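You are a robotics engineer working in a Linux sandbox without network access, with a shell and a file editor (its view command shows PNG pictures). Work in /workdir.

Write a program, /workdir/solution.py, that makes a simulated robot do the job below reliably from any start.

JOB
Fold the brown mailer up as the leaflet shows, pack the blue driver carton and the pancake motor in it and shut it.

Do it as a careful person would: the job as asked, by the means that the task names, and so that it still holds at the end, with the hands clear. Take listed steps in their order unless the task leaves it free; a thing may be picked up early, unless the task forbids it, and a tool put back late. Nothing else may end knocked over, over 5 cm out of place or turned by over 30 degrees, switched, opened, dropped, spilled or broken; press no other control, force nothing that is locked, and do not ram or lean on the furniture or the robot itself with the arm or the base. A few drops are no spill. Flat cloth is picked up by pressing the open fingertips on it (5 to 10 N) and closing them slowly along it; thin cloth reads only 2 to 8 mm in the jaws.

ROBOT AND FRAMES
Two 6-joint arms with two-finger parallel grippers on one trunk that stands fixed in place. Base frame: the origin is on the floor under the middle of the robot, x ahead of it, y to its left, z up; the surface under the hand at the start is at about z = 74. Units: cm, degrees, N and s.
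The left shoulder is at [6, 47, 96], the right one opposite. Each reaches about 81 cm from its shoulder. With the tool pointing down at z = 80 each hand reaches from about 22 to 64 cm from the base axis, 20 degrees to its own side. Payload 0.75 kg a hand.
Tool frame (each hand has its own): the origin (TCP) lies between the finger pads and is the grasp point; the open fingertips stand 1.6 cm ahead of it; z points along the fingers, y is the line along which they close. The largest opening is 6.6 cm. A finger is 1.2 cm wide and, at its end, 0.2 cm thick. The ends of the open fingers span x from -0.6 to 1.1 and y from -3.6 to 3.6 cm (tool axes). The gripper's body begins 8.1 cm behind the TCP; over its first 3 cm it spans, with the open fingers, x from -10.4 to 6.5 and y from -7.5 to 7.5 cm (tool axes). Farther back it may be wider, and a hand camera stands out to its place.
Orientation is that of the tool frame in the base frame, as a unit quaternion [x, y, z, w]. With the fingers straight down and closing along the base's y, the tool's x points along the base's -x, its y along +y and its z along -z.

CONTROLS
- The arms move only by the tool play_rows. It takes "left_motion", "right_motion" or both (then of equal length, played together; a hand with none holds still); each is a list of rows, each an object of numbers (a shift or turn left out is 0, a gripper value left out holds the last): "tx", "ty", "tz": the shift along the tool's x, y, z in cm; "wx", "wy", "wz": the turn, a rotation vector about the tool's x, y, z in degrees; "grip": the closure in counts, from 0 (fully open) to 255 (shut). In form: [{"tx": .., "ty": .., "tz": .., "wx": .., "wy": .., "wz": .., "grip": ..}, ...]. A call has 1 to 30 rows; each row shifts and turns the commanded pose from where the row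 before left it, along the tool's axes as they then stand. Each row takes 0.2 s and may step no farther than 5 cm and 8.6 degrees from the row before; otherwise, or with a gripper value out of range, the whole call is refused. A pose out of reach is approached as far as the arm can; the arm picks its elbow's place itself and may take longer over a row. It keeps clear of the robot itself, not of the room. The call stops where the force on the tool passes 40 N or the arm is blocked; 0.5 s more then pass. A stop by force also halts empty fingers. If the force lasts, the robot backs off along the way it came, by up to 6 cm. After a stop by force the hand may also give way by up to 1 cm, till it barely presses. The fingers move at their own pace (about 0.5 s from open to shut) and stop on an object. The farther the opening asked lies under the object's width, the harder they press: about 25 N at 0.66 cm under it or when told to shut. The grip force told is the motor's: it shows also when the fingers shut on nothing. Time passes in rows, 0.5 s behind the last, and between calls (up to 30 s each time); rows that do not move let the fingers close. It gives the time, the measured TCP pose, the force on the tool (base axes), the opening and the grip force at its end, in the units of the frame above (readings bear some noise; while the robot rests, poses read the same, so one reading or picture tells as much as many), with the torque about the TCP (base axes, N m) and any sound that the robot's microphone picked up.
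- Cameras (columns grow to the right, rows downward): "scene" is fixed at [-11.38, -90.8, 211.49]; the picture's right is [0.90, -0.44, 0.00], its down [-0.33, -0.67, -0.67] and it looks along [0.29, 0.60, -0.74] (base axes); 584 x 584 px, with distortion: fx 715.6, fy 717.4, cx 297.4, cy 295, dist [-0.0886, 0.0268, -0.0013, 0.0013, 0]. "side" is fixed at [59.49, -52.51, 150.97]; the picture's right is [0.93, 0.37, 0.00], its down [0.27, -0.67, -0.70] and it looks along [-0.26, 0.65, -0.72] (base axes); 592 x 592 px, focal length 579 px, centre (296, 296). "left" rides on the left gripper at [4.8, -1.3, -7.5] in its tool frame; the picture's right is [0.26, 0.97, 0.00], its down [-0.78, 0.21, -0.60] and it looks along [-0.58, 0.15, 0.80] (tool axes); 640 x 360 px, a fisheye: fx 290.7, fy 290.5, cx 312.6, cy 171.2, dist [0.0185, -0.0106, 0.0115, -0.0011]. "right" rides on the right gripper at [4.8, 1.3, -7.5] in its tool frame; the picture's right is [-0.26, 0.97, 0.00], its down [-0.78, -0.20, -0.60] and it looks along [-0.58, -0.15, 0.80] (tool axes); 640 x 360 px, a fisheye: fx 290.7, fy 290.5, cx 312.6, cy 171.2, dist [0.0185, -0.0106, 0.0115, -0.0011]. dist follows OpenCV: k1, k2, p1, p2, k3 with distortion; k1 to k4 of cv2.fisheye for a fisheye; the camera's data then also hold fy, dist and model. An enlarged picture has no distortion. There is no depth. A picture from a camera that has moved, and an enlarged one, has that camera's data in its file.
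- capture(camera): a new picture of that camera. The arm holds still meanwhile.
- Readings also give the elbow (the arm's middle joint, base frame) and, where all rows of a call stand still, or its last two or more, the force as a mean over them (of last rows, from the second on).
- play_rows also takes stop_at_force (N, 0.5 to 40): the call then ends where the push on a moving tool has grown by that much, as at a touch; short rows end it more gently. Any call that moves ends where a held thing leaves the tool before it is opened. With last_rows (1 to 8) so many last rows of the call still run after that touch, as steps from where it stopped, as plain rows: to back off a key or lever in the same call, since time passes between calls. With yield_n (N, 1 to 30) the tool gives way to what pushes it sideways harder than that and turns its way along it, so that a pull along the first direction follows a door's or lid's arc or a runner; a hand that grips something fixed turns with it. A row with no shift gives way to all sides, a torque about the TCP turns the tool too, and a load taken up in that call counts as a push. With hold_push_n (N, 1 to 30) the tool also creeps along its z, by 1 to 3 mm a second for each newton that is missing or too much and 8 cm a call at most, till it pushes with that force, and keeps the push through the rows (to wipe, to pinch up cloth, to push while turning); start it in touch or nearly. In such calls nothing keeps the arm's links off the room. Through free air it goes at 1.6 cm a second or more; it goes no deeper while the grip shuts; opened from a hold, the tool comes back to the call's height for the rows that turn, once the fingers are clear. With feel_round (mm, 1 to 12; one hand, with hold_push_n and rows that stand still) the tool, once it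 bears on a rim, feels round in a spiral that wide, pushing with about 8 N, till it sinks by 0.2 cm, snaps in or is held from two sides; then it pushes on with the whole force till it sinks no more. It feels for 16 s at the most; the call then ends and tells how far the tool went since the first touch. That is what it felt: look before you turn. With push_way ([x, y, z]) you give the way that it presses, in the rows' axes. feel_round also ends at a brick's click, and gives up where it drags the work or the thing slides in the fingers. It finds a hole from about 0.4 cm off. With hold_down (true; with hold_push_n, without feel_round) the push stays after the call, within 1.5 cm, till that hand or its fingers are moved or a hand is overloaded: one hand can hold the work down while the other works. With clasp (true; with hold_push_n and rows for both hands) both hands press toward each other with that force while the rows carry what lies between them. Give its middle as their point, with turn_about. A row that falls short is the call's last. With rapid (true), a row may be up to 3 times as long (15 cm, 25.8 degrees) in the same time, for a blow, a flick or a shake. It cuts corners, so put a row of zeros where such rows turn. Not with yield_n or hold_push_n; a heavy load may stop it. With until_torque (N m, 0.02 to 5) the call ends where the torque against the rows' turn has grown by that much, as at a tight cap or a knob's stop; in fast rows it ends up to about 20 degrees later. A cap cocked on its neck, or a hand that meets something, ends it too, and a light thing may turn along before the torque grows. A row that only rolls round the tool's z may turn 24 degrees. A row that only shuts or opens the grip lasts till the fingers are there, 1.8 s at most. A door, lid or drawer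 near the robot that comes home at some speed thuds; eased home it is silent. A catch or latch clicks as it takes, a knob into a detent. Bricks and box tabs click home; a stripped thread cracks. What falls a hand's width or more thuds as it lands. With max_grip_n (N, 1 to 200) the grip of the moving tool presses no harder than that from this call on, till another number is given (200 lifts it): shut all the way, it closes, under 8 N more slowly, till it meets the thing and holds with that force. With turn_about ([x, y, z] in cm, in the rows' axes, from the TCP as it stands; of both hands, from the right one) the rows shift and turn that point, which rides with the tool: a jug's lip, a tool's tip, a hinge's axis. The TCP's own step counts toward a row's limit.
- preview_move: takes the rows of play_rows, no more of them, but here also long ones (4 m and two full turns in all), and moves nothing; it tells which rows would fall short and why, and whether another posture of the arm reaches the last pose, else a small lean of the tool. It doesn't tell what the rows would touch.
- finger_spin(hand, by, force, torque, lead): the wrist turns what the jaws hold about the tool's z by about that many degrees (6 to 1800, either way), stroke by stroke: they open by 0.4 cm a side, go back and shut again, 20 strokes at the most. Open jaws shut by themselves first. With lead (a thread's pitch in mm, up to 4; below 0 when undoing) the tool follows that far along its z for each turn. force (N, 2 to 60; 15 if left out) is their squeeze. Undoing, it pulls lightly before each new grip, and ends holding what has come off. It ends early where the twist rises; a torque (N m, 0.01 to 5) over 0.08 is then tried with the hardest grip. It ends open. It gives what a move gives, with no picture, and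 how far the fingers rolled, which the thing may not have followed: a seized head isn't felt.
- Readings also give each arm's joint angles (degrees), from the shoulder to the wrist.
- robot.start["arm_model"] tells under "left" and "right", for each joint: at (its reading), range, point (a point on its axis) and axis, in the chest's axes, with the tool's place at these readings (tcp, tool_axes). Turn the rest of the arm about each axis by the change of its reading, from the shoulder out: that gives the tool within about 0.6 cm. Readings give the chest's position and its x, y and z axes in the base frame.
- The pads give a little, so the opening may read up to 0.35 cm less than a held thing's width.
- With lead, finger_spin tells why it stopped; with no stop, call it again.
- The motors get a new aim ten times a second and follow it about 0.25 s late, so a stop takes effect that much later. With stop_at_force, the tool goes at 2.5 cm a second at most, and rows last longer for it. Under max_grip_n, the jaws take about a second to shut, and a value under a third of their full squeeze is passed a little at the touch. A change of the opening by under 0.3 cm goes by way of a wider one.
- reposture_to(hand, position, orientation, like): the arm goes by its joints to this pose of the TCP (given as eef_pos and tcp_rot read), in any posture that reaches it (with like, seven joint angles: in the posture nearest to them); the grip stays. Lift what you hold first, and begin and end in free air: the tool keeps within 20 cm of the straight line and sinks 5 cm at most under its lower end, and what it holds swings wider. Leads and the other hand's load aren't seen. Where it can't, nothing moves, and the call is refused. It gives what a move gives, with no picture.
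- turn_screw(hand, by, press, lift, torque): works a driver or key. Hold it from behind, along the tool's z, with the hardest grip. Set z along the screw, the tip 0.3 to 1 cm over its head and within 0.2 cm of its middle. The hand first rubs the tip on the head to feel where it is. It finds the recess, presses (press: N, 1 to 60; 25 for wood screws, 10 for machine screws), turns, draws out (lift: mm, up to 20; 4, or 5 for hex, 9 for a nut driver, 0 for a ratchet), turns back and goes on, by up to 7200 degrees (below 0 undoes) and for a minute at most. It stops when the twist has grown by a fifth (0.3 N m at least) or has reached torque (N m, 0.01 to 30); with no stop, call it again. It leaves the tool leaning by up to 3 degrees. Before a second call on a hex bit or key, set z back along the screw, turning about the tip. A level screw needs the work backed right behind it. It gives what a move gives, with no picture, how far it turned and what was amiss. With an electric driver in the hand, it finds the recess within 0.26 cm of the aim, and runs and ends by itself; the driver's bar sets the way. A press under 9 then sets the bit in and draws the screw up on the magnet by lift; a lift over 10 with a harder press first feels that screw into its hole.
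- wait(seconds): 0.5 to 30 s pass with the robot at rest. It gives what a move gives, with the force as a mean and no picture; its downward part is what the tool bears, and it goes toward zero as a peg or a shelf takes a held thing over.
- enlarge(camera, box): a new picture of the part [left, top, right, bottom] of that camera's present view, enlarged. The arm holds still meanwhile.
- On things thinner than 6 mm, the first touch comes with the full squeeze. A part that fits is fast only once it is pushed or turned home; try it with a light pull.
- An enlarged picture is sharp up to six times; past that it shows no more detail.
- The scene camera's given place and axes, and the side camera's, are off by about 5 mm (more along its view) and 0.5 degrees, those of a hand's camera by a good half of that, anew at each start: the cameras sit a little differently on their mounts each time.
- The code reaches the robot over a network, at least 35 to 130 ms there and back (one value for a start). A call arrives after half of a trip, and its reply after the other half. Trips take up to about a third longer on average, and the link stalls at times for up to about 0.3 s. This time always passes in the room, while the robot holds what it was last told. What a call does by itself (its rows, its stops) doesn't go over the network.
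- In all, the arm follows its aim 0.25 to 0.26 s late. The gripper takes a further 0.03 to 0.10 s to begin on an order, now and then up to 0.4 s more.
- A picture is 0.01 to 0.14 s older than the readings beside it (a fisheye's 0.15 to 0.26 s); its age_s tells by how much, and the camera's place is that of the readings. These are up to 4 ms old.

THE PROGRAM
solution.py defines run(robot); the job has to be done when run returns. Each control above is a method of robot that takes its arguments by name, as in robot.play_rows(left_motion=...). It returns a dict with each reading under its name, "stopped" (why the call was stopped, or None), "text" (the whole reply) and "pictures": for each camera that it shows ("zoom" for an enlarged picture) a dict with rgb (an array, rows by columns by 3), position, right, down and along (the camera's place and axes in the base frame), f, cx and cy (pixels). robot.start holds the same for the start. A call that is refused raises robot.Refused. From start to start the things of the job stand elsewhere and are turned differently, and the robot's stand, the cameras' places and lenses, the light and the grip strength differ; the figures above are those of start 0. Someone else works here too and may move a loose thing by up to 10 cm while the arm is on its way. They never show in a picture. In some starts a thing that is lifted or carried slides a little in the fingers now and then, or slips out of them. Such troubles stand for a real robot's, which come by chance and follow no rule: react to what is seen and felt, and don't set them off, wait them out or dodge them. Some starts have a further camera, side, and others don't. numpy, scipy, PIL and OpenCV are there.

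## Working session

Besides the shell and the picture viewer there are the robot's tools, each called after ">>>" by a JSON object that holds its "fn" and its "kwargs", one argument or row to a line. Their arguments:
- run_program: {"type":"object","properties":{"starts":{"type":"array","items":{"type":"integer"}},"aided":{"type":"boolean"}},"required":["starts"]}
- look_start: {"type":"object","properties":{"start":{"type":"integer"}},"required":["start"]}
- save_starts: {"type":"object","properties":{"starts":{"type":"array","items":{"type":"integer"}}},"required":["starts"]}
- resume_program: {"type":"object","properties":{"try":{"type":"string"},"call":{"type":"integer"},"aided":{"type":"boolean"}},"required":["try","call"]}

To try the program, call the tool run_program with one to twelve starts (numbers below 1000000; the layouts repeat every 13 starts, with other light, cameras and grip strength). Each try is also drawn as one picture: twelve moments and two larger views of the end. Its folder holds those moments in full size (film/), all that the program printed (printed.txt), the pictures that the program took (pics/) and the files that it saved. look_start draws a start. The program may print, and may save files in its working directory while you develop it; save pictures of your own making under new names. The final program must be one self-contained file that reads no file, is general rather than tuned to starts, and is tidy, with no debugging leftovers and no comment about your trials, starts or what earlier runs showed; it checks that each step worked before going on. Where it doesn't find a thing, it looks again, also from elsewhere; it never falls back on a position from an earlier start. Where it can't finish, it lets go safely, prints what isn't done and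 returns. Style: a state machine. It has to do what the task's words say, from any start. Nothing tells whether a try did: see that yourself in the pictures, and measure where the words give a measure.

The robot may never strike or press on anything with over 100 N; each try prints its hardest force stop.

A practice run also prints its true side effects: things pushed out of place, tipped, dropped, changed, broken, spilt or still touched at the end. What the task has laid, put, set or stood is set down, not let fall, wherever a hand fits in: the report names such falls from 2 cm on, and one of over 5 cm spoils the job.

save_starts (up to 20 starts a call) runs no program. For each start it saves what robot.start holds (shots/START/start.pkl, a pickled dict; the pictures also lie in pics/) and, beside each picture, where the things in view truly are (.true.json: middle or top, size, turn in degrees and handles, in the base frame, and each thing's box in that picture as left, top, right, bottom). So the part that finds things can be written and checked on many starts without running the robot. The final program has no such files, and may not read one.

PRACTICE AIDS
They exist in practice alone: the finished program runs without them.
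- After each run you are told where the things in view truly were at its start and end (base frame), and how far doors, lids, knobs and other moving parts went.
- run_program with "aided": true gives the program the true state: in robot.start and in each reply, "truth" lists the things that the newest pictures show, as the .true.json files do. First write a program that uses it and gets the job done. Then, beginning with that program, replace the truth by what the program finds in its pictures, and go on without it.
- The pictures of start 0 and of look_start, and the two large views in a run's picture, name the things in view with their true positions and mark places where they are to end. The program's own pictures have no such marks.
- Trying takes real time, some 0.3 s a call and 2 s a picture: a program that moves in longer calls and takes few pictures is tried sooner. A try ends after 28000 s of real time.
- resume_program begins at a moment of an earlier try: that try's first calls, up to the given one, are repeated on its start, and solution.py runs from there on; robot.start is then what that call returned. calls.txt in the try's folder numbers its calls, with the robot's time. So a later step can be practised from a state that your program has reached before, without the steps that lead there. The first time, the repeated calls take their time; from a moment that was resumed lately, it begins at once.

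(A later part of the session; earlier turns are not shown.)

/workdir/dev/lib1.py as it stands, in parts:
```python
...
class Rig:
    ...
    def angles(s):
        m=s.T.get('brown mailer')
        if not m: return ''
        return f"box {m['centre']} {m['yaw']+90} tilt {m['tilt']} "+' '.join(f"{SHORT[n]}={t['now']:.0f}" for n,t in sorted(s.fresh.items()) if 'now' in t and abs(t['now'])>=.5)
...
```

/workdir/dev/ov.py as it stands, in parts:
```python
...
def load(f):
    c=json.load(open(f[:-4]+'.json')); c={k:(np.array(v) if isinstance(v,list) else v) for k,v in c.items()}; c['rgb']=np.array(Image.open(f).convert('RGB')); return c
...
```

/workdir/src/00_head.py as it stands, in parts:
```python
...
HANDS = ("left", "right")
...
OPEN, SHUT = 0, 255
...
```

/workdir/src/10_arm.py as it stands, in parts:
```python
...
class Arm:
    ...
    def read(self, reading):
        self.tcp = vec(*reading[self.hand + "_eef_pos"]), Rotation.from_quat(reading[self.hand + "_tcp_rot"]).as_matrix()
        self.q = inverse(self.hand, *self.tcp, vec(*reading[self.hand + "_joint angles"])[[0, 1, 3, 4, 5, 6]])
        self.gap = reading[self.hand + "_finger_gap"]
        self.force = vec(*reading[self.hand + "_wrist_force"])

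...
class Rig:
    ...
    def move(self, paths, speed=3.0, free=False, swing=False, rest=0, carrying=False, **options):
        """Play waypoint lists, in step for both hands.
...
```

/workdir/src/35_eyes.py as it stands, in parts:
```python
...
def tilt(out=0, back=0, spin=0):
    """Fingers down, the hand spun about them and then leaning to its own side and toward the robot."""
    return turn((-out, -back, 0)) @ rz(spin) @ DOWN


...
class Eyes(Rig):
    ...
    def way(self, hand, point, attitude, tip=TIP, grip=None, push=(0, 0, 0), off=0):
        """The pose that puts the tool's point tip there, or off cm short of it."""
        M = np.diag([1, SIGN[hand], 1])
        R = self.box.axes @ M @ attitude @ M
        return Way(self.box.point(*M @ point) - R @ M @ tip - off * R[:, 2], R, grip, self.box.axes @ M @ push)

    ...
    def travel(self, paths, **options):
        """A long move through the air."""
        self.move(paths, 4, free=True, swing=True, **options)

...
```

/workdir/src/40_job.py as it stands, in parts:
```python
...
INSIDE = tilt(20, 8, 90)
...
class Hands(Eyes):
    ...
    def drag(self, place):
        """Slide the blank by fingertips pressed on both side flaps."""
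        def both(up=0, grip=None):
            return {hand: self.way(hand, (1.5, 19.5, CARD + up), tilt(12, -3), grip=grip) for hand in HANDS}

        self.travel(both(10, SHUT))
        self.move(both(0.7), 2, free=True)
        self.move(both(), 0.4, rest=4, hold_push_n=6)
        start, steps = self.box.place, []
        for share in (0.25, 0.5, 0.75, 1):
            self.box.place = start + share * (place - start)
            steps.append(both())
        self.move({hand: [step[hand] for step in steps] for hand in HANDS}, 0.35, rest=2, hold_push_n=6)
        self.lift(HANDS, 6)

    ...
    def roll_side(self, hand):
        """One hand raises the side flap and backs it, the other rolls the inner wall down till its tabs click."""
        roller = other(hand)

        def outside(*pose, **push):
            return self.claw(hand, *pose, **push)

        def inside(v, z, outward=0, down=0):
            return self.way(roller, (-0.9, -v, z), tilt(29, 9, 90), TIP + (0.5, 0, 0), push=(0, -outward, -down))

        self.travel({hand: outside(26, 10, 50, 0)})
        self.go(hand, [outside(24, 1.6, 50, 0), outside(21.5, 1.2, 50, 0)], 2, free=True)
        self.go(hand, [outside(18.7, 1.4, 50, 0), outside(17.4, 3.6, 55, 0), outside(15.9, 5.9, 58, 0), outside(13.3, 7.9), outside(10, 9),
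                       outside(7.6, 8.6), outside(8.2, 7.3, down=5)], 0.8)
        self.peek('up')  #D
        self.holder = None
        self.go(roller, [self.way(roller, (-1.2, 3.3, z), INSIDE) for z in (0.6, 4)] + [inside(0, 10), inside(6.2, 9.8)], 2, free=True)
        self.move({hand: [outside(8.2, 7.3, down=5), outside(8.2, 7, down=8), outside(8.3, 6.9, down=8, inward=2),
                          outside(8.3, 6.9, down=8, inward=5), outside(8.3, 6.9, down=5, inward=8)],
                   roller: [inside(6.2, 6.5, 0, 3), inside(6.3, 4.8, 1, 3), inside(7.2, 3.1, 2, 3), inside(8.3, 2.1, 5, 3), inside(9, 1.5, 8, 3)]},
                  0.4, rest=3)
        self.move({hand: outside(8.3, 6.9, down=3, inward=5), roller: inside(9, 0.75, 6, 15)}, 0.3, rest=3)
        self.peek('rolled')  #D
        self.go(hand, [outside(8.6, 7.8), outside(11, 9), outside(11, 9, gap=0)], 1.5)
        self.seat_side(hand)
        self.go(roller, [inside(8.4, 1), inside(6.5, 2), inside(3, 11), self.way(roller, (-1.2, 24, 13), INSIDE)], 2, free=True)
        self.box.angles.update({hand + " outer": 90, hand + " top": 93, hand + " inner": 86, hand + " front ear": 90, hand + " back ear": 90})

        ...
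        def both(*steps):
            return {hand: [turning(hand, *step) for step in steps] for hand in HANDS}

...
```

```bash
cd /workdir && cat src/45_plan.py; cat dev/b.sh dev/pre.py dev/dbg.py
```

```text
# ---------------------------------------------------------------- the state machine

PARKING = {MOTOR: vec(47, -34), CARTON: vec(42, 47)}


def in_the_way(thing, place):
    return np.linalg.norm(place[:2] - PARKING[thing]) > 5 and (thing is MOTOR or place[1] < 41)


class Job(Hands):
    """Each state checks its goal against what was last seen. If it is met, the next state follows; if not, it acts, looks and is entered again."""

    def __init__(self, robot):
        super().__init__(robot)
        self.places = {}
        self.clicked = set()
        self.side = "right"
        self.tries = Counter()

    def attempt(self, what, most=4):
        self.tries[what] += 1
        print(f"--- {what} {self.tries[what]}")  #D
        if self.tries[what] > most:
            raise GiveUp(what)

    def angle(self, name):
        return self.box.angles[name]

    def off(self, place, cm, degrees):
        return np.linalg.norm(self.box.place[:2] - place[:2]) > cm or abs(self.box.place[2] - place[2]) > degrees

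    def calibrate(self):
        self.attempt("finding the mailer", 3)
        self.learn_arms()
        return self.clear_table

    def clear_table(self):
        for thing in (MOTOR, CARTON):
            if thing not in self.places:
                self.places[thing] = self.search(thing)
            if in_the_way(thing, self.places[thing]):
                self.attempt(f"moving the {thing.name} aside", 6)
                self.pick(thing, self.places.pop(thing))
                self.put_aside(thing, PARKING[thing])
                return self.clear_table
        self.look()
        return self.place_blank

    def place_blank(self):
        if not self.off(WORK_PLACE, 1.0, 2.5):
            return self.front_wall
        self.attempt("placing the blank", 8)
        self.drag(WORK_PLACE)
        self.look()
        return self.place_blank

    def front_wall(self):
        if self.angle("front") > 72:
            return self.back_wall
        if self.off(WORK_PLACE, 2, 5):
            return self.place_blank
        if self.angle("front") < 20 and self.angle("back") < 10:
            self.attempt("creasing the back wall", 7)
            self.crease_back()
            self.look({"back": (0, 40)})
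        else:
            self.attempt("raising the front wall", 5)
            self.raise_front()
            self.look({"front": (0, 110), "back": (0, 30), "left front ear": (-45, 20), "right front ear": (-45, 20)})
        return self.front_wall

    def back_wall(self):
        if self.angle("back") > 79 and self.tries["setting the back wall"]:
            return self.square_up
        if self.off(WORK_PLACE, 3.5, 9):
            if self.holder:
                self.lift([self.holder], 6)
            return self.place_blank
        if self.angle("back") < 7:
            self.attempt("creasing the back wall", 7)
            if self.holder:
                self.lift([self.holder], 6)
            self.crease_back()
            self.look({"back": (0, 40)})
        elif self.angle("back") < 60:
            self.attempt("raising the back wall")
            self.raise_back()
            self.look({"front": (50, 110), "back": (0, 100), "lid": (-5, 20)})
        else:
            self.attempt("setting the back wall")
            self.overbend_back()
            self.look({"front": (50, 110), "back": (50, 105), "lid": (-5, 20), **{f"{side} {wall} ear": (-45, 20) for side in HANDS for wall in WALLS}})
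        return self.back_wall

    def square_up(self):
        if not self.off(SQUARE_PLACE, 1.0, 2.5):
            return self.ears
        self.attempt("turning the mailer square", 6)
        self.drag(SQUARE_PLACE)
        self.look({"front": (50, 110), "back": (65, 100)})
        return self.square_up

    def steady(self, hand):
        """See to it that this hand pins the floor. Tells whether it had to go there."""
        if self.holder == hand:
            return False
        if self.holder:
            self.leave()
        self.enter(hand)
        self.look({"front": (50, 110), "back": (60, 100)})
        return True

    def ears(self):
        for hand in HANDS:
            open_ears = [wall for wall in WALLS if self.angle(f"{hand} {wall} ear") < 72]
            if open_ears:
                if not self.steady(other(hand)):
                    self.attempt(f"folding the {hand} ears")
                    for wall in open_ears:
                        self.fold_ear(hand, wall)
                    self.look({"front": (50, 110), "back": (60, 100), **{f"{hand} {wall} ear": (-45, 135) for wall in WALLS}})
                return self.ears
        return self.side_walls

    def side_walls(self):
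        for hand in ("right", "left"):
            outer, top, inner = (self.angle(f"{hand} {name}") for name in SIDE)
            flap = {f"{hand} {name}": limits for name, limits in SIDE.items()}
            if outer > 83 and top + inner > 160 and (hand in self.clicked or self.tries[f"seating the {hand} wall"]):
                continue
            leaning = [wall for wall in WALLS if self.angle(wall) < 83.5 and self.tries[f"squaring the {wall} wall for the {hand} one"] < 2]
            self.heard = ""
            if outer > 83 and top + inner > 160:
                self.attempt(f"seating the {hand} wall")
                self.travel({hand: self.claw(hand, 22, 11, 58, 0)})
                self.seat_side(hand)
                self.look(flap)
            elif self.steady(other(hand)):
                pass
            elif outer + top + inner < 15:
                self.attempt(f"creasing the {hand} flap", 6)
                self.crease_side(hand)
                self.look({hand + " inner": (0, 60)})
            elif leaning:
                for wall in leaning:
                    self.attempt(f"squaring the {wall} wall for the {hand} one")
                    self.square(hand, wall)
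                self.look({"front": (50, 110), "back": (60, 100)})
            else:
                self.attempt(f"rolling the {hand} wall")
                self.roll_side(hand)
                self.look({"front": (60, 100), "back": (70, 100), **flap})
            if "click" in self.heard:
                self.clicked.add(hand)
            return self.side_walls
        return self.pack

    def packed(self, thing):
        place = self.places.get(thing)
        return place is not None and np.all(np.abs((self.box.axes.T @ (vec(*place[:2], TABLE) - self.box.point(0, 0, 0)))[:2]) < (5.9, 9))

    def pack(self):
        for thing in (MOTOR, CARTON):
            if thing not in self.places:
                self.places[thing] = self.inspect(thing)
            if not self.packed(thing):
                self.attempt(f"packing the {thing.name}", 6)
                self.pick(thing, self.places.pop(thing))
                self.put_in(thing)
                return self.pack
        self.look({"back": (75, 95)})
        return self.wings

    def inspect(self, thing):
        """Look for the thing in the mailer, and then on the table."""
        hand = thing.hand
        for lean in (tilt(-8, 10, -90), tilt(-18, 20, -90)):
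            self.travel({other(hand): self.facing(other(hand), vec(0, 16, 8), 36, tilt(8, 12, -90))})
            self.travel({hand: self.facing(hand, vec(0, 2, 1), 32, lean)}, rest=1)
            place = find(self.sighting(hand).view, thing)
            self.dump_last(thing, place)  #D
            self.travel({hand: self.lookout(hand)})
            if place is not None:
                return place
        return self.search(thing)

    def wings(self):
        least = min(self.angle(hand + " wing") for hand in HANDS)
        if least > 85:
            return self.shut
        if least < 38:
            self.attempt("turning the wings in")
            self.turn_wings()
        else:
            self.attempt("setting the wings")
            self.pinch_wings()
        self.look({"back": (75, 95), "lid": (-10, 35), "left wing": (-20, 130), "right wing": (-20, 130)})
        return self.wings

    def shut(self):
        if self.angle("lid") > 86.5 and self.tries["pressing the lid home"]:
            return None
        if self.angle("lid") > 66:
            self.attempt("pressing the lid home")
            self.press_lid()
        elif self.angle("tuck") < 38:
            self.attempt("creasing the tuck")
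            self.crease_tuck()
        else:
            self.attempt("tucking the lid in", 5)
            self.tuck_in()
        self.look({"front": (75, 95), "back": (75, 95), "lid": (-10, 95), "tuck": (-20, 115)})
        return self.shut

    def recover(self):
        """After a stop: get the hands clear and see how things stand."""
        self.attempt("getting over mishaps", 12)
        self.back_off()
        if self.tries["placing the blank"]:
            self.look(self.unlocked())

    def work(self):
        state, shaken = self.calibrate, False
        while state:
            try:
                if shaken:
                    self.recover()
                    shaken = False
                self.checkpoint(state)  #D
                state = state()
            except (Trouble, self.robot.Refused) as trouble:
                print(f"{state.__name__}: {trouble}")
                shaken = True


def run(robot):
    job = Job(robot)
    try:
        job.work()
        print("The mailer is folded, packed and shut.")
    except GiveUp as reason:
        print(f"Not done: gave up {reason}.")
#!/bin/bash
# dev build; extra python lines as arguments
cd /workdir; cat src/00_head.py dev/pre.py src/10_arm.py src/20_mailer.py src/3*.py src/4*.py dev/dbg.py > solution.py; for l in "$@"; do echo "$l" >> solution.py; done

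import pickle, time, builtins
np.set_printoptions(precision=2,suppress=True,linewidth=220)
_out=open('out.txt','w')
def print(*a):
    _out.write(' '.join(map(str,a))+'\n'); _out.flush()
MOCK=False

LONG={'front wall':'front','back wall':'back','lid':'lid','tuck flap':'tuck'}
for s_ in HANDS:
    for a_,b_ in (('front ear','front ear'),('back ear','back ear'),('outer wall','outer'),('wall top','top'),('inner wall','inner'),('lid wing','wing')): LONG[s_+' '+a_]=s_+' '+b_
SHORT={n:(n[0].upper()+''.join(w[0] for w in n.split()[1:]) if n not in('lid','tuck') else n) for n in HINGES}
PEEK=True; OVERRIDE=True; RESUME=None; UNTIL=None
def pack_view(v): return ({**v.shot,'rgb':cv2.imencode('.png',v.shot['rgb'])[1]},v.eye,v.axes)
class Dev(Job):
    def __init__(s,robot):
        s.T={}; s.n=0; s.A={}; s.moving=set(); robot.job=s; s.gauge=None; s.t0=time.time(); s.points=[]; s.looks=0; s.seen={}
        Job.__init__(s,robot); s.note(robot.start)
    def note(s,r):
        s.fresh={t['name'].replace('brown mailer ',''):t for t in r.get('truth',[])}; s.T.update(s.fresh); s.t=r.get('time_s',getattr(s,'t',0))
        if r.get('pictures'): s.seen.update({LONG[n]:t['now'] for n,t in s.fresh.items() if 'now' in t}); s.A.update(s.seen)
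    def call(s,name,**k):
        if name not in('capture','enlarge'): s.seen={}
        r=Job.call(s,name,**k); s.n+=1; s.note(r)
        if r['stopped']: print('STOP',s.n,r['stopped'][:150])
        for l in r['text'].split('\n'):
            if 'sound' in l or 'click' in l or 'thud' in l or 'short' in l or 'heard' in l: print('   NOTE',s.n,l[:200])
        return r
    def move(s,*a,**k):
        s.swinging=k.get('swing',False); return Job.move(s,*a,**k)
    def show(s,tag,hs=HANDS):
        print(f'[{s.n} {s.t:.0f}s] {tag}',*[f'| {h[0]} e={s.arms[h].pose[0]-s.arms[h].goal[0]} F={s.arms[h].force.round().astype(int)}' for h in hs])
    def true_place(s):
        m=s.T['brown mailer']; p=vec(*m['centre'][:2],m['yaw']+90)
        if s.gauge is None: s.gauge=s.box.place.copy(),p
        e,t=s.gauge; return vec(*(e[:2]+(rz(e[2]-t[2])@vec(*(p-t)[:2],0))[:2]),p[2]+e[2]-t[2])
    def truth(s):
        if 'brown mailer' not in s.T: return ''
        return f"{s.true_place()} t{s.T['brown mailer']['tilt']} "+' '.join(f'{SHORT[n]}={a:.0f}' for n,a in s.seen.items() if abs(a)>1.5)
    def peek(s,tag):
        if PEEK and not MOCK: s.overview(s.box.point(2,0,7),17)
        s.show(tag+' '+s.truth())
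    def learn_arms(s):
        Job.learn_arms(s)
        if 'brown mailer' in s.T: s.true_place()
    def sighting(s,hand):
        s.last=Job.sighting(s,hand); return s.last
    def dump_last(s,thing,place):
        print('inspect',thing.name,place); s.looks+=1; pickle.dump(dict(views=[pack_view(s.last.view)],thing=thing.name,box=(s.box.place,s.box.angles)),open(f'thing{s.looks:02d}.pkl','wb'))
    def track(s,views,box,loose):
        t0=time.time(); b=track(views,box,loose); s.looks+=1; aided='brown mailer' in s.T
        pickle.dump(dict(views=[pack_view(v) for v in views],prior=(box.place,box.angles),loose=loose,est=(b.place,b.angles),true=(s.true_place(),dict(s.seen)) if aided else None,what=s.what),open(f'look{s.looks:02d}.pkl','wb'))
        ag=agreement(views,b); err={n:b.angles[n]-a for n,a in s.seen.items()}
        print(f'[{s.n} {s.t:.0f}s {time.time()-s.t0:.0f}r] LOOK{s.looks} {b.place} d{b.place-box.place} err{b.place-s.true_place() if aided else ""} fit {ag[0]:.0f}/{ag[1]:.0f}/{ag[2]:.0f}',
              ' '.join(f'{SHORT[n]}={b.angles[n]:.0f}'+(f'({err[n]:+.0f})' if abs(err.get(n,0))>1.5 else '') for n in HINGES if n in loose or abs(err.get(n,0))>2.5))
        if aided and OVERRIDE and (np.abs((b.place-s.true_place())/(.5,.5,2)).max()>1 or any(abs(e)>(4 if n=='back' else 10) for n,e in err.items())):
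            print('OVERRIDE',s.truth()); b=Mailer(*s.true_place(),{**b.angles,**s.seen})
        return b
    def fits(s,views,box):
        ok=Job.fits(views,box)
        if not ok and OVERRIDE and s.gauge: print('would not fit',agreement(views,box)); return True
        return ok
    what=''
    def attempt(s,what,most=4):
        s.what=what
        if UNTIL and what.startswith(UNTIL): raise GiveUp('until')
        Job.attempt(s,what,most)
    def checkpoint(s,state):
        if MOCK: return
        s.points.append(dict(n=s.n+(RESUME['n'] if RESUME else 0),state=state.__name__,box=(s.box.place.tolist(),{k:float(v) for k,v in s.box.angles.items()}),holder=s.holder,tries=dict(s.tries),clicked=list(s.clicked),places={t.name:p.tolist() for t,p in s.places.items()},
            fix=[a.tolist() for a in s.scene_fix],gauge=s.gauge and [a.tolist() for a in s.gauge],
            arms={h:{k:(getattr(a,k).tolist() if k!='command' else [c.tolist() for c in a.command]) for k in('cal','lag','cov','way','run','command','q_goal','push')} for h,a in s.arms.items()}))
        pickle.dump(s.points,open('points.pkl','wb'))
    def calibrate(s):
        if not RESUME: return Job.calibrate(s)
        R=RESUME; s.box=Mailer(*R['box'][0],R['box'][1]); s.holder=R['holder']; s.tries=Counter(R['tries']); s.clicked=set(R['clicked']); s.places={t:np.array(R['places'][t.name]) for t in(MOTOR,CARTON) if t.name in R['places']}
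        s.scene_fix=tuple(map(np.array,R['fix'])); s.gauge=R['gauge'] and tuple(map(np.array,R['gauge']))
        for h,a in s.arms.items():
            for k,v in R['arms'][h].items(): setattr(a,k,np.array(v) if k!='command' else tuple(map(np.array,v)))
        s.scene=View(s.call('capture',camera='scene')['pictures']['scene'])
        if s.tries['placing the blank']: s.look({'front':(0,100),'back':(0,100)})
        return getattr(s,R['state'])
def run(robot):
    job=Dev(robot)
    try: job.work(); print('DONE',job.t,round(time.time()-job.t0),job.truth())
    except GiveUp as reason: print('GAVE UP',reason,job.t,round(time.time()-job.t0))
```

```bash
cd /workdir && cat dev/mock.py dev/geo.py dev/v.py dev/o.sh dev/m.py; nproc; free -g
```

```text
exec(open('/workdir/dev/geo.py').read())
class Mock:
    class Refused(Exception): pass
    def __init__(s):
        s.q={'left':vec(16,9.4,79.6,0,91.9,16),'right':vec(30,20,79.6,0,80,30)}; s.gap={h:6.6 for h in HANDS}; s.t=0; s.job=None; s.start=s.reply(); s.n=0
    def reply(s):
        r=dict(stopped=None,text='',time_s=s.t,pictures={})
        for h in HANDS:
            p,R=forward(h,s.q[h]); r.update({h+'_eef_pos':p,h+'_tcp_rot':Rotation.from_matrix(R).as_quat(),h+'_joint angles':np.insert(s.q[h],2,0),h+'_finger_gap':s.gap[h],h+'_wrist_force':[0,0,0]})
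        return r
    def wait(s,seconds): s.t+=seconds; s.n+=1; return s.reply()
    def play_rows(s,left_motion=None,right_motion=None,**k):
        s.n+=1; M={h:m for h,m in zip(HANDS,(left_motion,right_motion)) if m}; W={}
        def low(key,v,lim):
            if v<lim: W[key]=min(W.get(key,99),v)
        for i in range(len(next(iter(M.values())))):
            for h,m in M.items():
                r=m[i]; p,R=forward(h,s.q[h]); p,R=p+R@vec(r['tx'],r['ty'],r['tz']),R@turn((r['wx'],r['wy'],r['wz']))
                q=inverse(h,p,R,s.q[h]); low(h[0]+' -jointstep',-np.abs(q-s.q[h]).max(),-13); s.q[h]=q
                if 'grip' in r: s.gap[h]=6.6*(1-r['grip']/255)
                low(h[0]+' q5',abs(q[4]),16); low(h[0]+' reach',60.6-np.linalg.norm(p-20*R[:,2]-shoulder(h)),2.5)
                for j in range(6): low(f'{h[0]} limit{j+1}',min(q[j]-LIMITS[0,j],LIMITS[1,j]-q[j]),4)
            if i%2 and i<len(next(iter(M.values())))-1: continue
            P={h:parts(h,s.q[h],s.gap[h]) for h in HANDS}
            for h in M:
                if not s.job.what.startswith(('moving','packing')): X=np.vstack(list(P[h].values())); LOW.append(X[X[:,2]<76.8][::3])
                for n,X in P[h].items():
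                    if n!='tips': low(f'{h[0]} {n}-table',X[:,2].min()-74,1)
                    low(f'{h[0]} {n}-stand',np.hypot(np.maximum(0,X[:,0]-17.2),np.maximum(0,X[:,2]-84.5)).min(),1.0)
                    strict=getattr(s.job,'swinging',False)
                    if s.job and s.job.box and (n!='tips' or strict) and X[:,2].min()<100:
                        for pn,d in panel_dist(X,s.job.box).items():
                            if strict or pn not in s.job.moving: low(f'{h[0]} {n}-{pn}',d,1.5 if strict else .7)
            A,B=[np.vstack(list(P[h].values())) for h in HANDS]; low('hands',cKDTree(A).query(B,distance_upper_bound=3)[0].min(),2)
        s.t+=.2*(i+1)+.7
        import traceback; fr=[f for f in traceback.extract_stack() if f.name not in('call','move','play_rows','go','<module>','run','travel','play','g','work','_ears')][-2:]
        if W or '-v' in sys.argv: builtins.print(s.n,'/'.join(f'{f.name}:{f.lineno}' for f in fr),*[s.q[h].round().astype(int) for h in M],'; '.join(f'{k} {v:.1f}' for k,v in W.items()))
        return s.reply()
Arm.trail=lambda s,q: np.zeros((6,11)); SOFTNESS=0; MOCK=True
E=lambda k,d:eval(os.environ.get(k,d)); MPLACE=E('P','34,8,0'); DW=vec(*E('DW','0,0,0')); DS=vec(*E('DS','0,0,0')); WORK_PLACE=WORK_PLACE+DW; SQUARE_PLACE=SQUARE_PLACE+DS
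POS={MOTOR:vec(*E('M','35,-22'),0),CARTON:vec(*E('C','35,35,-20'))}; LOW=[]
class V: view=None; eye=vec(0,0,0)
def _learn(s): s.box=Mailer(*MPLACE)
def _look(s,loose=None): s.moving=set(); s.travel({hand: s.lookout(hand) for hand in HANDS if hand != s.holder})
Dev.learn_arms=_learn; Dev.look=_look; Dev.sighting=lambda s,h:V; Dev.overview=lambda *a:V; Dev.check_grip=lambda *a:0; Dev.dump_last=lambda *a:0
find=lambda v,t:POS[t]
def wrapm(name,moving,after=None):
    f=getattr(Job,name)
    def g(s,*a):
        s.moving={m.replace('#',a[0]).replace('@',a[-1]) if a and isinstance(a[0],str) else m for m in moving}; f(s,*a)
        if after: after(s,*a)
    setattr(Dev,name,g)
LID=['lid','tuck','left wing','right wing']
wrapm('put_aside',[],lambda s,t,at:POS.update({t:vec(*at,0)})); wrapm('put_in',[],lambda s,t:POS.update({t:s.box.place+(0,3*SIGN[t.hand],0)}))
wrapm('crease_back',['back']+LID); wrapm('raise_front',['front','left front ear','right front ear','lid','back']); wrapm('raise_back',['back']+LID); wrapm('overbend_back',['back']+LID)
wrapm('fold_ear',['# @ ear']); wrapm('crease_side',['# inner']); wrapm('square',['@','# @ ear']+LID); wrapm('roll_side',['# inner','# top','# outer'],lambda s,h:setattr(s,'heard','click'))
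for n in('turn_wings','pinch_wings','crease_tuck','tuck_in','press_lid'): wrapm(n,LID)
def _ears(s,hand,wall):
    s.moving={f'{hand} {wall} ear'}; Job.fold_ear(s,hand,wall); s.box.angles[wall]=76
Dev.fold_ear=_ears
r=Mock(); run(r); builtins.print('time',round(r.t),'calls',r.n); pickle.dump(np.vstack(LOW),open('/tmp/low.pkl','wb'))
"""Dry run of solution.py on an ideal robot: joint limits, singularity, table, stand, hand-to-hand and panel clearance."""
import sys,os,builtins
os.chdir('/tmp')
exec(open('/workdir/solution.py').read())
from scipy.spatial import cKDTree
def boxpts(x,y,z,st=.7):
    g=[np.linspace(a,b,max(2,int(abs(b-a)/st)+1)) for a,b in (x,y,z)]; P=np.stack(np.meshgrid(*g),-1).reshape(-1,3)
    k=np.zeros(len(P),bool)
    for i,(a,b) in enumerate((x,y,z)): k|=(P[:,i]==a)|(P[:,i]==b)
    return P[k]
def finger(gap,sg):
    P=[]
    for z in np.linspace(1.6,-7.2,19):
        x0=np.interp(-z,[-1.6,5.3,6,7.2],[-.12,-2.9,-2.1,-2.1]);x1=np.interp(-z,[-1.6,4.7,6,7.2],[.9,2.9,2.1,2.1])
        y0=np.interp(-z,[-1.6,6,7.2],[0,.7,.7]);y1=np.interp(-z,[-1.6,3.5,5.5,7.2],[.15,2.4,2.7,2.7])
        P+=[(x,sg*(gap/2+y),z) for x in np.linspace(x0,x1,5) for y in (y0,y1)]
    return np.array(P)
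def parts(h,q,gap):
    p,R,ax,pt=links(h,q); m=-SIGN[h]
    F=np.vstack([finger(gap,1),finger(gap,-1)])
    L=dict(tips=F[F[:,2]>-2.5],fingers=F[F[:,2]<=-2.5],rail=np.vstack([boxpts((-2.1,2.1),(-7.5,7.5),(-10,-7.2)),boxpts((-3.7,3.1),(-4,4),(-10.7,-9.5))]),
      eye=boxpts((2,6.5),(m*1.3-1,m*1.3+1),(-9.4,-7.2)),d405=np.vstack([boxpts((-10.4,-6.3),(-2.6,2.6),(-13.5,-9.2)),boxpts((-6.3,-2),(-1.5,1.5),(-13.4,-11))]),wrist=boxpts((-3,3),(-3,3),(-22,-10.7),1))
    L={k:v@R.T+p for k,v in L.items()}
    d=unit(pt[3]-pt[2]); e=ax[4]; f=np.cross(d,e)
    L['fore']=boxpts((-2.5,2.5),(-3,3),(0,30),1.5)@np.array([f,e,d])+pt[2]
    return L
def panel_dist(P,box):
    out={}
    for n,(R,t) in box.frames().items():
        Q=(P-t)@R; o=PANELS[n].outline; a,b=o,np.roll(o,-1,0); x,y=Q[:,0,None],Q[:,1,None]
        ins=(((a[:,1]>y)!=(b[:,1]>y))&(x<(b[:,0]-a[:,0])*(y-a[:,1])/(b[:,1]-a[:,1]+1e-12)+a[:,0])).sum(1)%2==1
        e=b-a; s=np.clip(((Q[:,None,:2]-a)*e).sum(2)/(e*e).sum(1),0,1); d2=np.linalg.norm(Q[:,None,:2]-a-s[...,None]*e,axis=2).min(1)*~ins
        out[n]=np.hypot(d2,np.maximum(0,np.abs(Q[:,2])-.15)).min()
    return out

MOCK=True
class G(Job):
    def __init__(s,place=WORK_PLACE,**ang):
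        s.box=Mailer(*place,{k.replace('_',' '):v for k,v in ang.items()})
def check(h,w,box,gap=0,skip=(),tips=False,others=None,near=None):
    """clearances of a pose: dict name->margin (>=0 fine)"""
    q=inverse(h,w.p,w.R,near); out={}
    out['reach']=57.5-np.linalg.norm(w.p-20*w.R[:,2]-shoulder(h)); out['q5']=(abs(q[4])-18)/10
    out['lim']=(np.minimum(q-LIMITS[0],LIMITS[1]-q).min()-5)/10
    P=parts(h,q,gap); X=np.vstack([v for k,v in P.items() if k!='tips'])
    out['table']=X[:,2].min()-74.5
    out['stand']=np.maximum(X[:,0]-18.0,X[:,2]-85.5).min()
    X=X[X[:,2]<101]
    for n,d in panel_dist(X,box).items():
        if n not in skip: out[n]=d-.4
    if tips:
        for n,d in panel_dist(P['tips'],box).items():
            if n not in tips and n not in skip: out[n]=min(out[n],d-.2)
    if others is not None: out['hands']=cKDTree(others).query(X)[0].min()-1.5
    return out,q,np.vstack(list(P.values()))
def worst(o,n=3): return ', '.join(f'{k} {v:.1f}' for k,v in sorted(o.items(),key=lambda kv:kv[1])[:n])
import builtins; print=builtins.print
import pickle,json,time,glob,sys
for f in ('00_head','10_arm','20_mailer','30_sight','35_eyes'): exec(compile(open(f'/workdir/src/{f}.py').read(),f,'exec'))
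from PIL import Image
np.set_printoptions(precision=2,suppress=True,linewidth=200)
def overlay(view,box,S=1,reach=.45,im=None):
    im=cv2.resize(view.shot['rgb'],None,fx=S,fy=S,interpolation=cv2.INTER_CUBIC) if im is None else im
    e=Shape(box).edges(view.eye); o,c,k,_=match(view,e,reach)
    a,b=view.project(e.point-.3*e.along),view.project(e.point+.3*e.along)
    for i in range(len(a)):
        col=(255,0,0) if c[i]<.25 and k[i]>.5 else (255,0,255) if c[i]<.25 else (0,255,0) if e.free[i] else (0,200,255)
        if max(abs(a[i]).max(),abs(b[i]).max())<3000: cv2.line(im,*[tuple((((q+.5)*S-.5)*16).astype(int)) for q in (a[i],b[i])],col,1,cv2.LINE_AA,4)
    return im
def montage(ims,C,path='/workdir/pics/a.png',w=None):
    if w: ims=[cv2.resize(i,None,fx=w/max(i.shape),fy=w/max(i.shape),interpolation=cv2.INTER_AREA) for i in ims]
    H,W=max(i.shape[0] for i in ims),max(i.shape[1] for i in ims); out=np.zeros((H*((len(ims)-1)//C+1),W*C,3),np.uint8)
    for n,i in enumerate(ims): out[n//C*H:n//C*H+i.shape[0],n%C*W:n%C*W+i.shape[1]]=i
    Image.fromarray(out).save(path)
#!/bin/bash
cd /workdir; d=$(ls -d runs/* | tail -1); cat $d/out.txt; tail -5 $d/printed.txt; python3 dev/m.py - "${1:--}" ${2:-400}; date +%T
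import sys,glob
from PIL import Image, ImageDraw
run=sorted(glob.glob('/workdir/runs/*'))[-1] if sys.argv[1]=='-' else glob.glob(f'/workdir/runs/{sys.argv[1]}*')[0]
fs=[f for f in sorted(glob.glob(run+'/pics/*.png')) if not f.split('/')[-1].startswith('000')]
if len(sys.argv)>2 and sys.argv[2]!='-': fs=eval('fs['+sys.argv[2]+']')
S=int(sys.argv[3]) if len(sys.argv)>3 else 400
C=min(len(fs),max(1,1600//S)); W=Image.new('RGB',(C*S,((len(fs)-1)//C+1)*S))
for i,f in enumerate(fs):
    im=Image.open(f).convert('RGB'); im.thumbnail((S,S)); ImageDraw.Draw(im).text((3,3),f.split('/')[-1][:-4],fill=(255,0,0)); W.paste(im,((i%C)*S,(i//C)*S))
W.save('/workdir/pics/a.png'); print(run,len(fs))
2
               total        used        free      shared  buff/cache   available
Mem:               3           0           3           0           0           3
Swap:              0           0           0
```

```bash
cd /workdir && python3 - <<'E'
import re
s=open('src/40_job.py').read()
s=s.replace("""        self.travel(both(10, SHUT))
        self.move(both(0.7), 2, free=True)
""","""        if self.box.angles["back"] > 50:
            self.travel({hand: self.way(hand, (-2, 25, 22), tilt(20, 5, -30)) for hand in HANDS})
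        self.travel(both(10, SHUT))
        self.move(both(0.7), 2, free=True)
""")
s=s.replace("inside(3, 11), self.way(roller, (-1.2, 24, 13), INSIDE)]","inside(2, 9), self.way(roller, (-1.2, 5, 13), INSIDE), self.way(roller, (-1.2, 24, 14), INSIDE)]")
open('src/40_job.py','w').write(s)
E
dev/b.sh; (time python3 dev/mock.py | grep -v '^\[') 2>&1 | cut -c1-260
```

```text
--- finding the mailer 1
--- moving the pancake motor aside 1
hover pancake motor [ 35. -22.   0.] [ 35. -22.   0.]
--- moving the driver carton aside 1
hover driver carton [ 35.  35. -20.] [ 35.  35. -20.]
--- placing the blank 1
--- creasing the back wall 1
--- raising the front wall 1
37 front_wall:1446/raise_front:1036 [36 34 92  5 39 56] [ 69  31 104 -22  28 -27] r rail-stand 0.0
40 front_wall:1446/raise_front:1040 [ 65  38  95 -18  29 -34] r rail-stand 0.1
42 front_wall:1446/raise_front:1043 [ 39  33 106  75  30  -1] l -jointstep -16.5
--- raising the back wall 1
--- setting the back wall 1
--- turning the mailer square 1
81 square_up:1477/drag:988 [ 35  27 118  22  31  23] [ 36  35 101  18  41  17] r fingers-back 0.0; r fingers-lid 0.4; r fingers-right back ear 0.0; r fingers-right wing 0.0; r rail-lid 0.0; r rail-right wing 0.0; r eye-right wing 0.0; r wrist-right wing 0.0
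82 square_up:1477/drag:988 [ 36  31 110  20  36  20] [ 36  31 110  20  36  20] r rail-right wing 0.5
88 hold:949/press:937 [ 55  38  99  12  23 135] r rail-front 0.6
--- folding the left ears 1
97 ears:1498/fold_ear:1128 [  38   40  116  130   47 -155] l rail-left wing 0.5
105 hold:949/press:937 [ 55  38  99  12  23 135] l rail-front 0.7
--- folding the right ears 1
114 ears:1498/fold_ear:1128 [  38   40  115  129   47 -154] r rail-right wing 0.6
--- creasing the right flap 1
--- squaring the front wall for the right one 1
--- squaring the back wall for the right one 1
--- rolling the right wall 1
138 side_walls:1529/roll_side:1171 [ 18  33 131 101  46 -77] r rail-table 0.9
139 side_walls:1529/roll_side:1172 [ 34  34 122 115  49 -71] r rail-table 1.0
140 side_walls:1529/roll_side:1176 [ 59  36  83  13  32 140] l rail-lid 0.6; l rail-tuck 0.6
141 side_walls:1529/roll_side:1177 [ 61  49  76  14  26 140] [ 34  35 122 116  50 -72] l rail-lid 0.6; l rail-tuck 0.7; hands 0.4; l rail-front 0.6
142 side_walls:1529/roll_side:1181 [ 61  50  76  14  25 140] [ 34  35 122 116  50 -72] l rail-front 0.1; hands 0.5
143 side_walls:1529/roll_side:1183 [ 31  28 125 110  49 -67] hands 1.0
144 roll_side:1184/seat_side:1190 [ 36  29 122 110  43 -63] hands 0.9
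145 roll_side:1184/seat_side:1191 [ 36  31 121 112  43 -65] hands 0.8
146 roll_side:1184/seat_side:1193 [ 13  17 134  90  53 -62] hands 0.8
147 side_walls:1529/roll_side:1185 [ 32  -1 129  21  37 106] l rail-front 0.2; l d405-left front ear 0.5; l rail-lid 0.6; l rail-tuck 0.7
150 enter:957/hold:948 [ 55  25  96   8  38 140] r rail-tuck 0.7
151 hold:949/press:936 [ 55  37  99  12  24 135] r fingers-right front ear 0.6; r fingers-right top 0.4; r fingers-right inner 0.3
152 hold:949/press:937 [ 55  38  99  12  23 135] r fingers-right front ear 0.6; r fingers-right top 0.4; r fingers-right inner 0.2; r rail-front 0.7
--- creasing the left flap 1
--- rolling the left wall 1
163 side_walls:1529/roll_side:1171 [ 18  33 131 101  46 -77] l rail-table 0.9
164 side_walls:1529/roll_side:1172 [ 34  34 122 115  49 -71] l rail-table 1.0
165 side_walls:1529/roll_side:1176 [ 59  36  83  13  32 140] r fingers-right front ear 0.6; r fingers-right top 0.4; r fingers-right inner 0.2; r rail-lid 0.6; r rail-tuck 0.6
166 side_walls:1529/roll_side:1177 [ 34  35 122 116  50 -72] [ 61  49  76  14  26 140] r rail-lid 0.6; r rail-tuck 0.7; hands 0.4; r rail-front 0.6
167 side_walls:1529/roll_side:1181 [ 34  35 122 116  50 -72] [ 61  50  76  14  25 140] r rail-front 0.1; hands 0.5
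168 side_walls:1529/roll_side:1183 [ 31  28 125 110  49 -67] hands 1.0
169 roll_side:1184/seat_side:1190 [ 36  29 122 110  43 -63] hands 0.9
170 roll_side:1184/seat_side:1191 [ 36  31 121 112  43 -65] hands 0.8
171 roll_side:1184/seat_side:1193 [ 13  17 134  90  53 -62] hands 0.8
172 side_walls:1529/roll_side:1185 [ 32  -1 129  21  37 106] r rail-front 0.2; r d405-right front ear 0.4; r d405-right outer 0.5; r d405-right top 0.1; r d405-right inner 0.1; r rail-lid 0.6; r rail-tuck 0.7
--- packing the pancake motor 1
hover pancake motor [ 47. -34.   0.] [ 47. -34.   0.]
182 pack:1547/put_in:1247 [  60   45   78   -9   53 -115] r fingers-right top 0.5; r fingers-right inner 0.4
--- packing the driver carton 1
hover driver carton [42. 47.  0.] [42. 47.  0.]
195 pack:1547/put_in:1247 [  60   45   78   -9   53 -115] l fingers-left top 0.7; l fingers-left inner 0.5
--- turning the wings in 1
--- setting the wings 1
--- creasing the tuck 1
214 shut:1586/crease_tuck:1319 [ 49  37  44  14  81 -41] l reach 2.4
217 shut:1586/crease_tuck:1322 [  72   47   94 -128   73   57] [30 57 68 61 75  2] l wrist-stand 0.7
--- tucking the lid in 1
224 shut:1589/tuck_in:1348 [ 51  40  43  17  78 -40] l reach 2.3
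225 shut:1589/tuck_in:1349 [ 51  39  52  17  70 -42] [30 57 68 61 75  2] l reach 2.4
226 shut:1589/tuck_in:1350 [ 63  32  80  -7  43 -22] [31 58 66 61 75  4] r fingers-back 0.6
227 shut:1589/tuck_in:1354 [ 69  36  87 -30  34   0] [31 57 67 61 75  3] r fingers-back 0.6
--- pressing the lid home 1
DONE 749.5000000000001 149 
time 750 calls 237

real	2m30.467s
user	2m26.885s
sys	0m0.153s
```

```bash
cd /workdir && sed -n '980,989p' solution.py; python3 - <<'E'
import pickle,numpy as np
X=pickle.load(open('/tmp/low.pkl','rb'))
import cv2
im=np.full((1100,700,3),255,np.uint8)
def P(x,y): return int((x-10)*10),int((60-y)*10)
for x,y,z in X: cv2.circle(im,P(x,y),1,(0,0,0),-1)
for (x,y),r in (((47,-34),3.4),((42,47),4.3)): cv2.circle(im,P(x,y),int(r*10),(0,0,255),2)
for y in (41,): cv2.line(im,P(10,y),P(80,y),(255,0,0),1)
cv2.imwrite('pics/a.png',cv2.resize(im,None,fx=.6,fy=.6,interpolation=cv2.INTER_AREA))
E
```

```text
            self.travel({hand: self.way(hand, (-2, 25, 22), tilt(20, 5, -30)) for hand in HANDS})
        self.travel(both(10, SHUT))
        self.move(both(0.7), 2, free=True)
        self.move(both(), 0.4, rest=4, hold_push_n=6)
        start, steps = self.box.place, []
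        for share in (0.25, 0.5, 0.75, 1):
            self.box.place = start + share * (place - start)
            steps.append(both())
        self.move({hand: [step[hand] for step in steps] for hand in HANDS}, 0.35, rest=2, hold_push_n=6)
        self.lift(HANDS, 6)
```

View /workdir/pics/a.png

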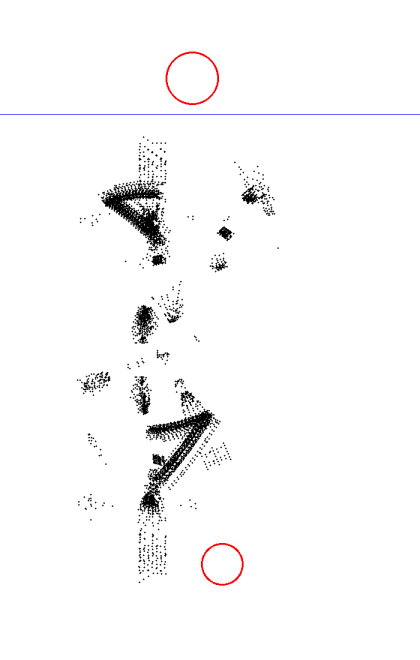

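```bash
cd /workdir && python3 - <<'E'
s=open('src/40_job.py').read()
s=s.replace("""        if self.box.angles["back"] > 50:
            self.travel({hand: self.way(hand, (-2, 25, 22), tilt(20, 5, -30)) for hand in HANDS})
""","")
s=s.replace("self.way(roller, (-1.2, 5, 13), INSIDE), self.way(roller, (-1.2, 24, 14), INSIDE)]","self.way(roller, (-1.2, 4, 13), INSIDE), self.way(roller, (-1.2, 24, 14), INSIDE)]")
open('src/40_job.py','w').write(s)
s=open('src/45_plan.py').read()
s=s.replace("place[1] < 41","place[1] < 42")
open('src/45_plan.py','w').write(s)
E
dev/b.sh
```

```text
(no output)
```

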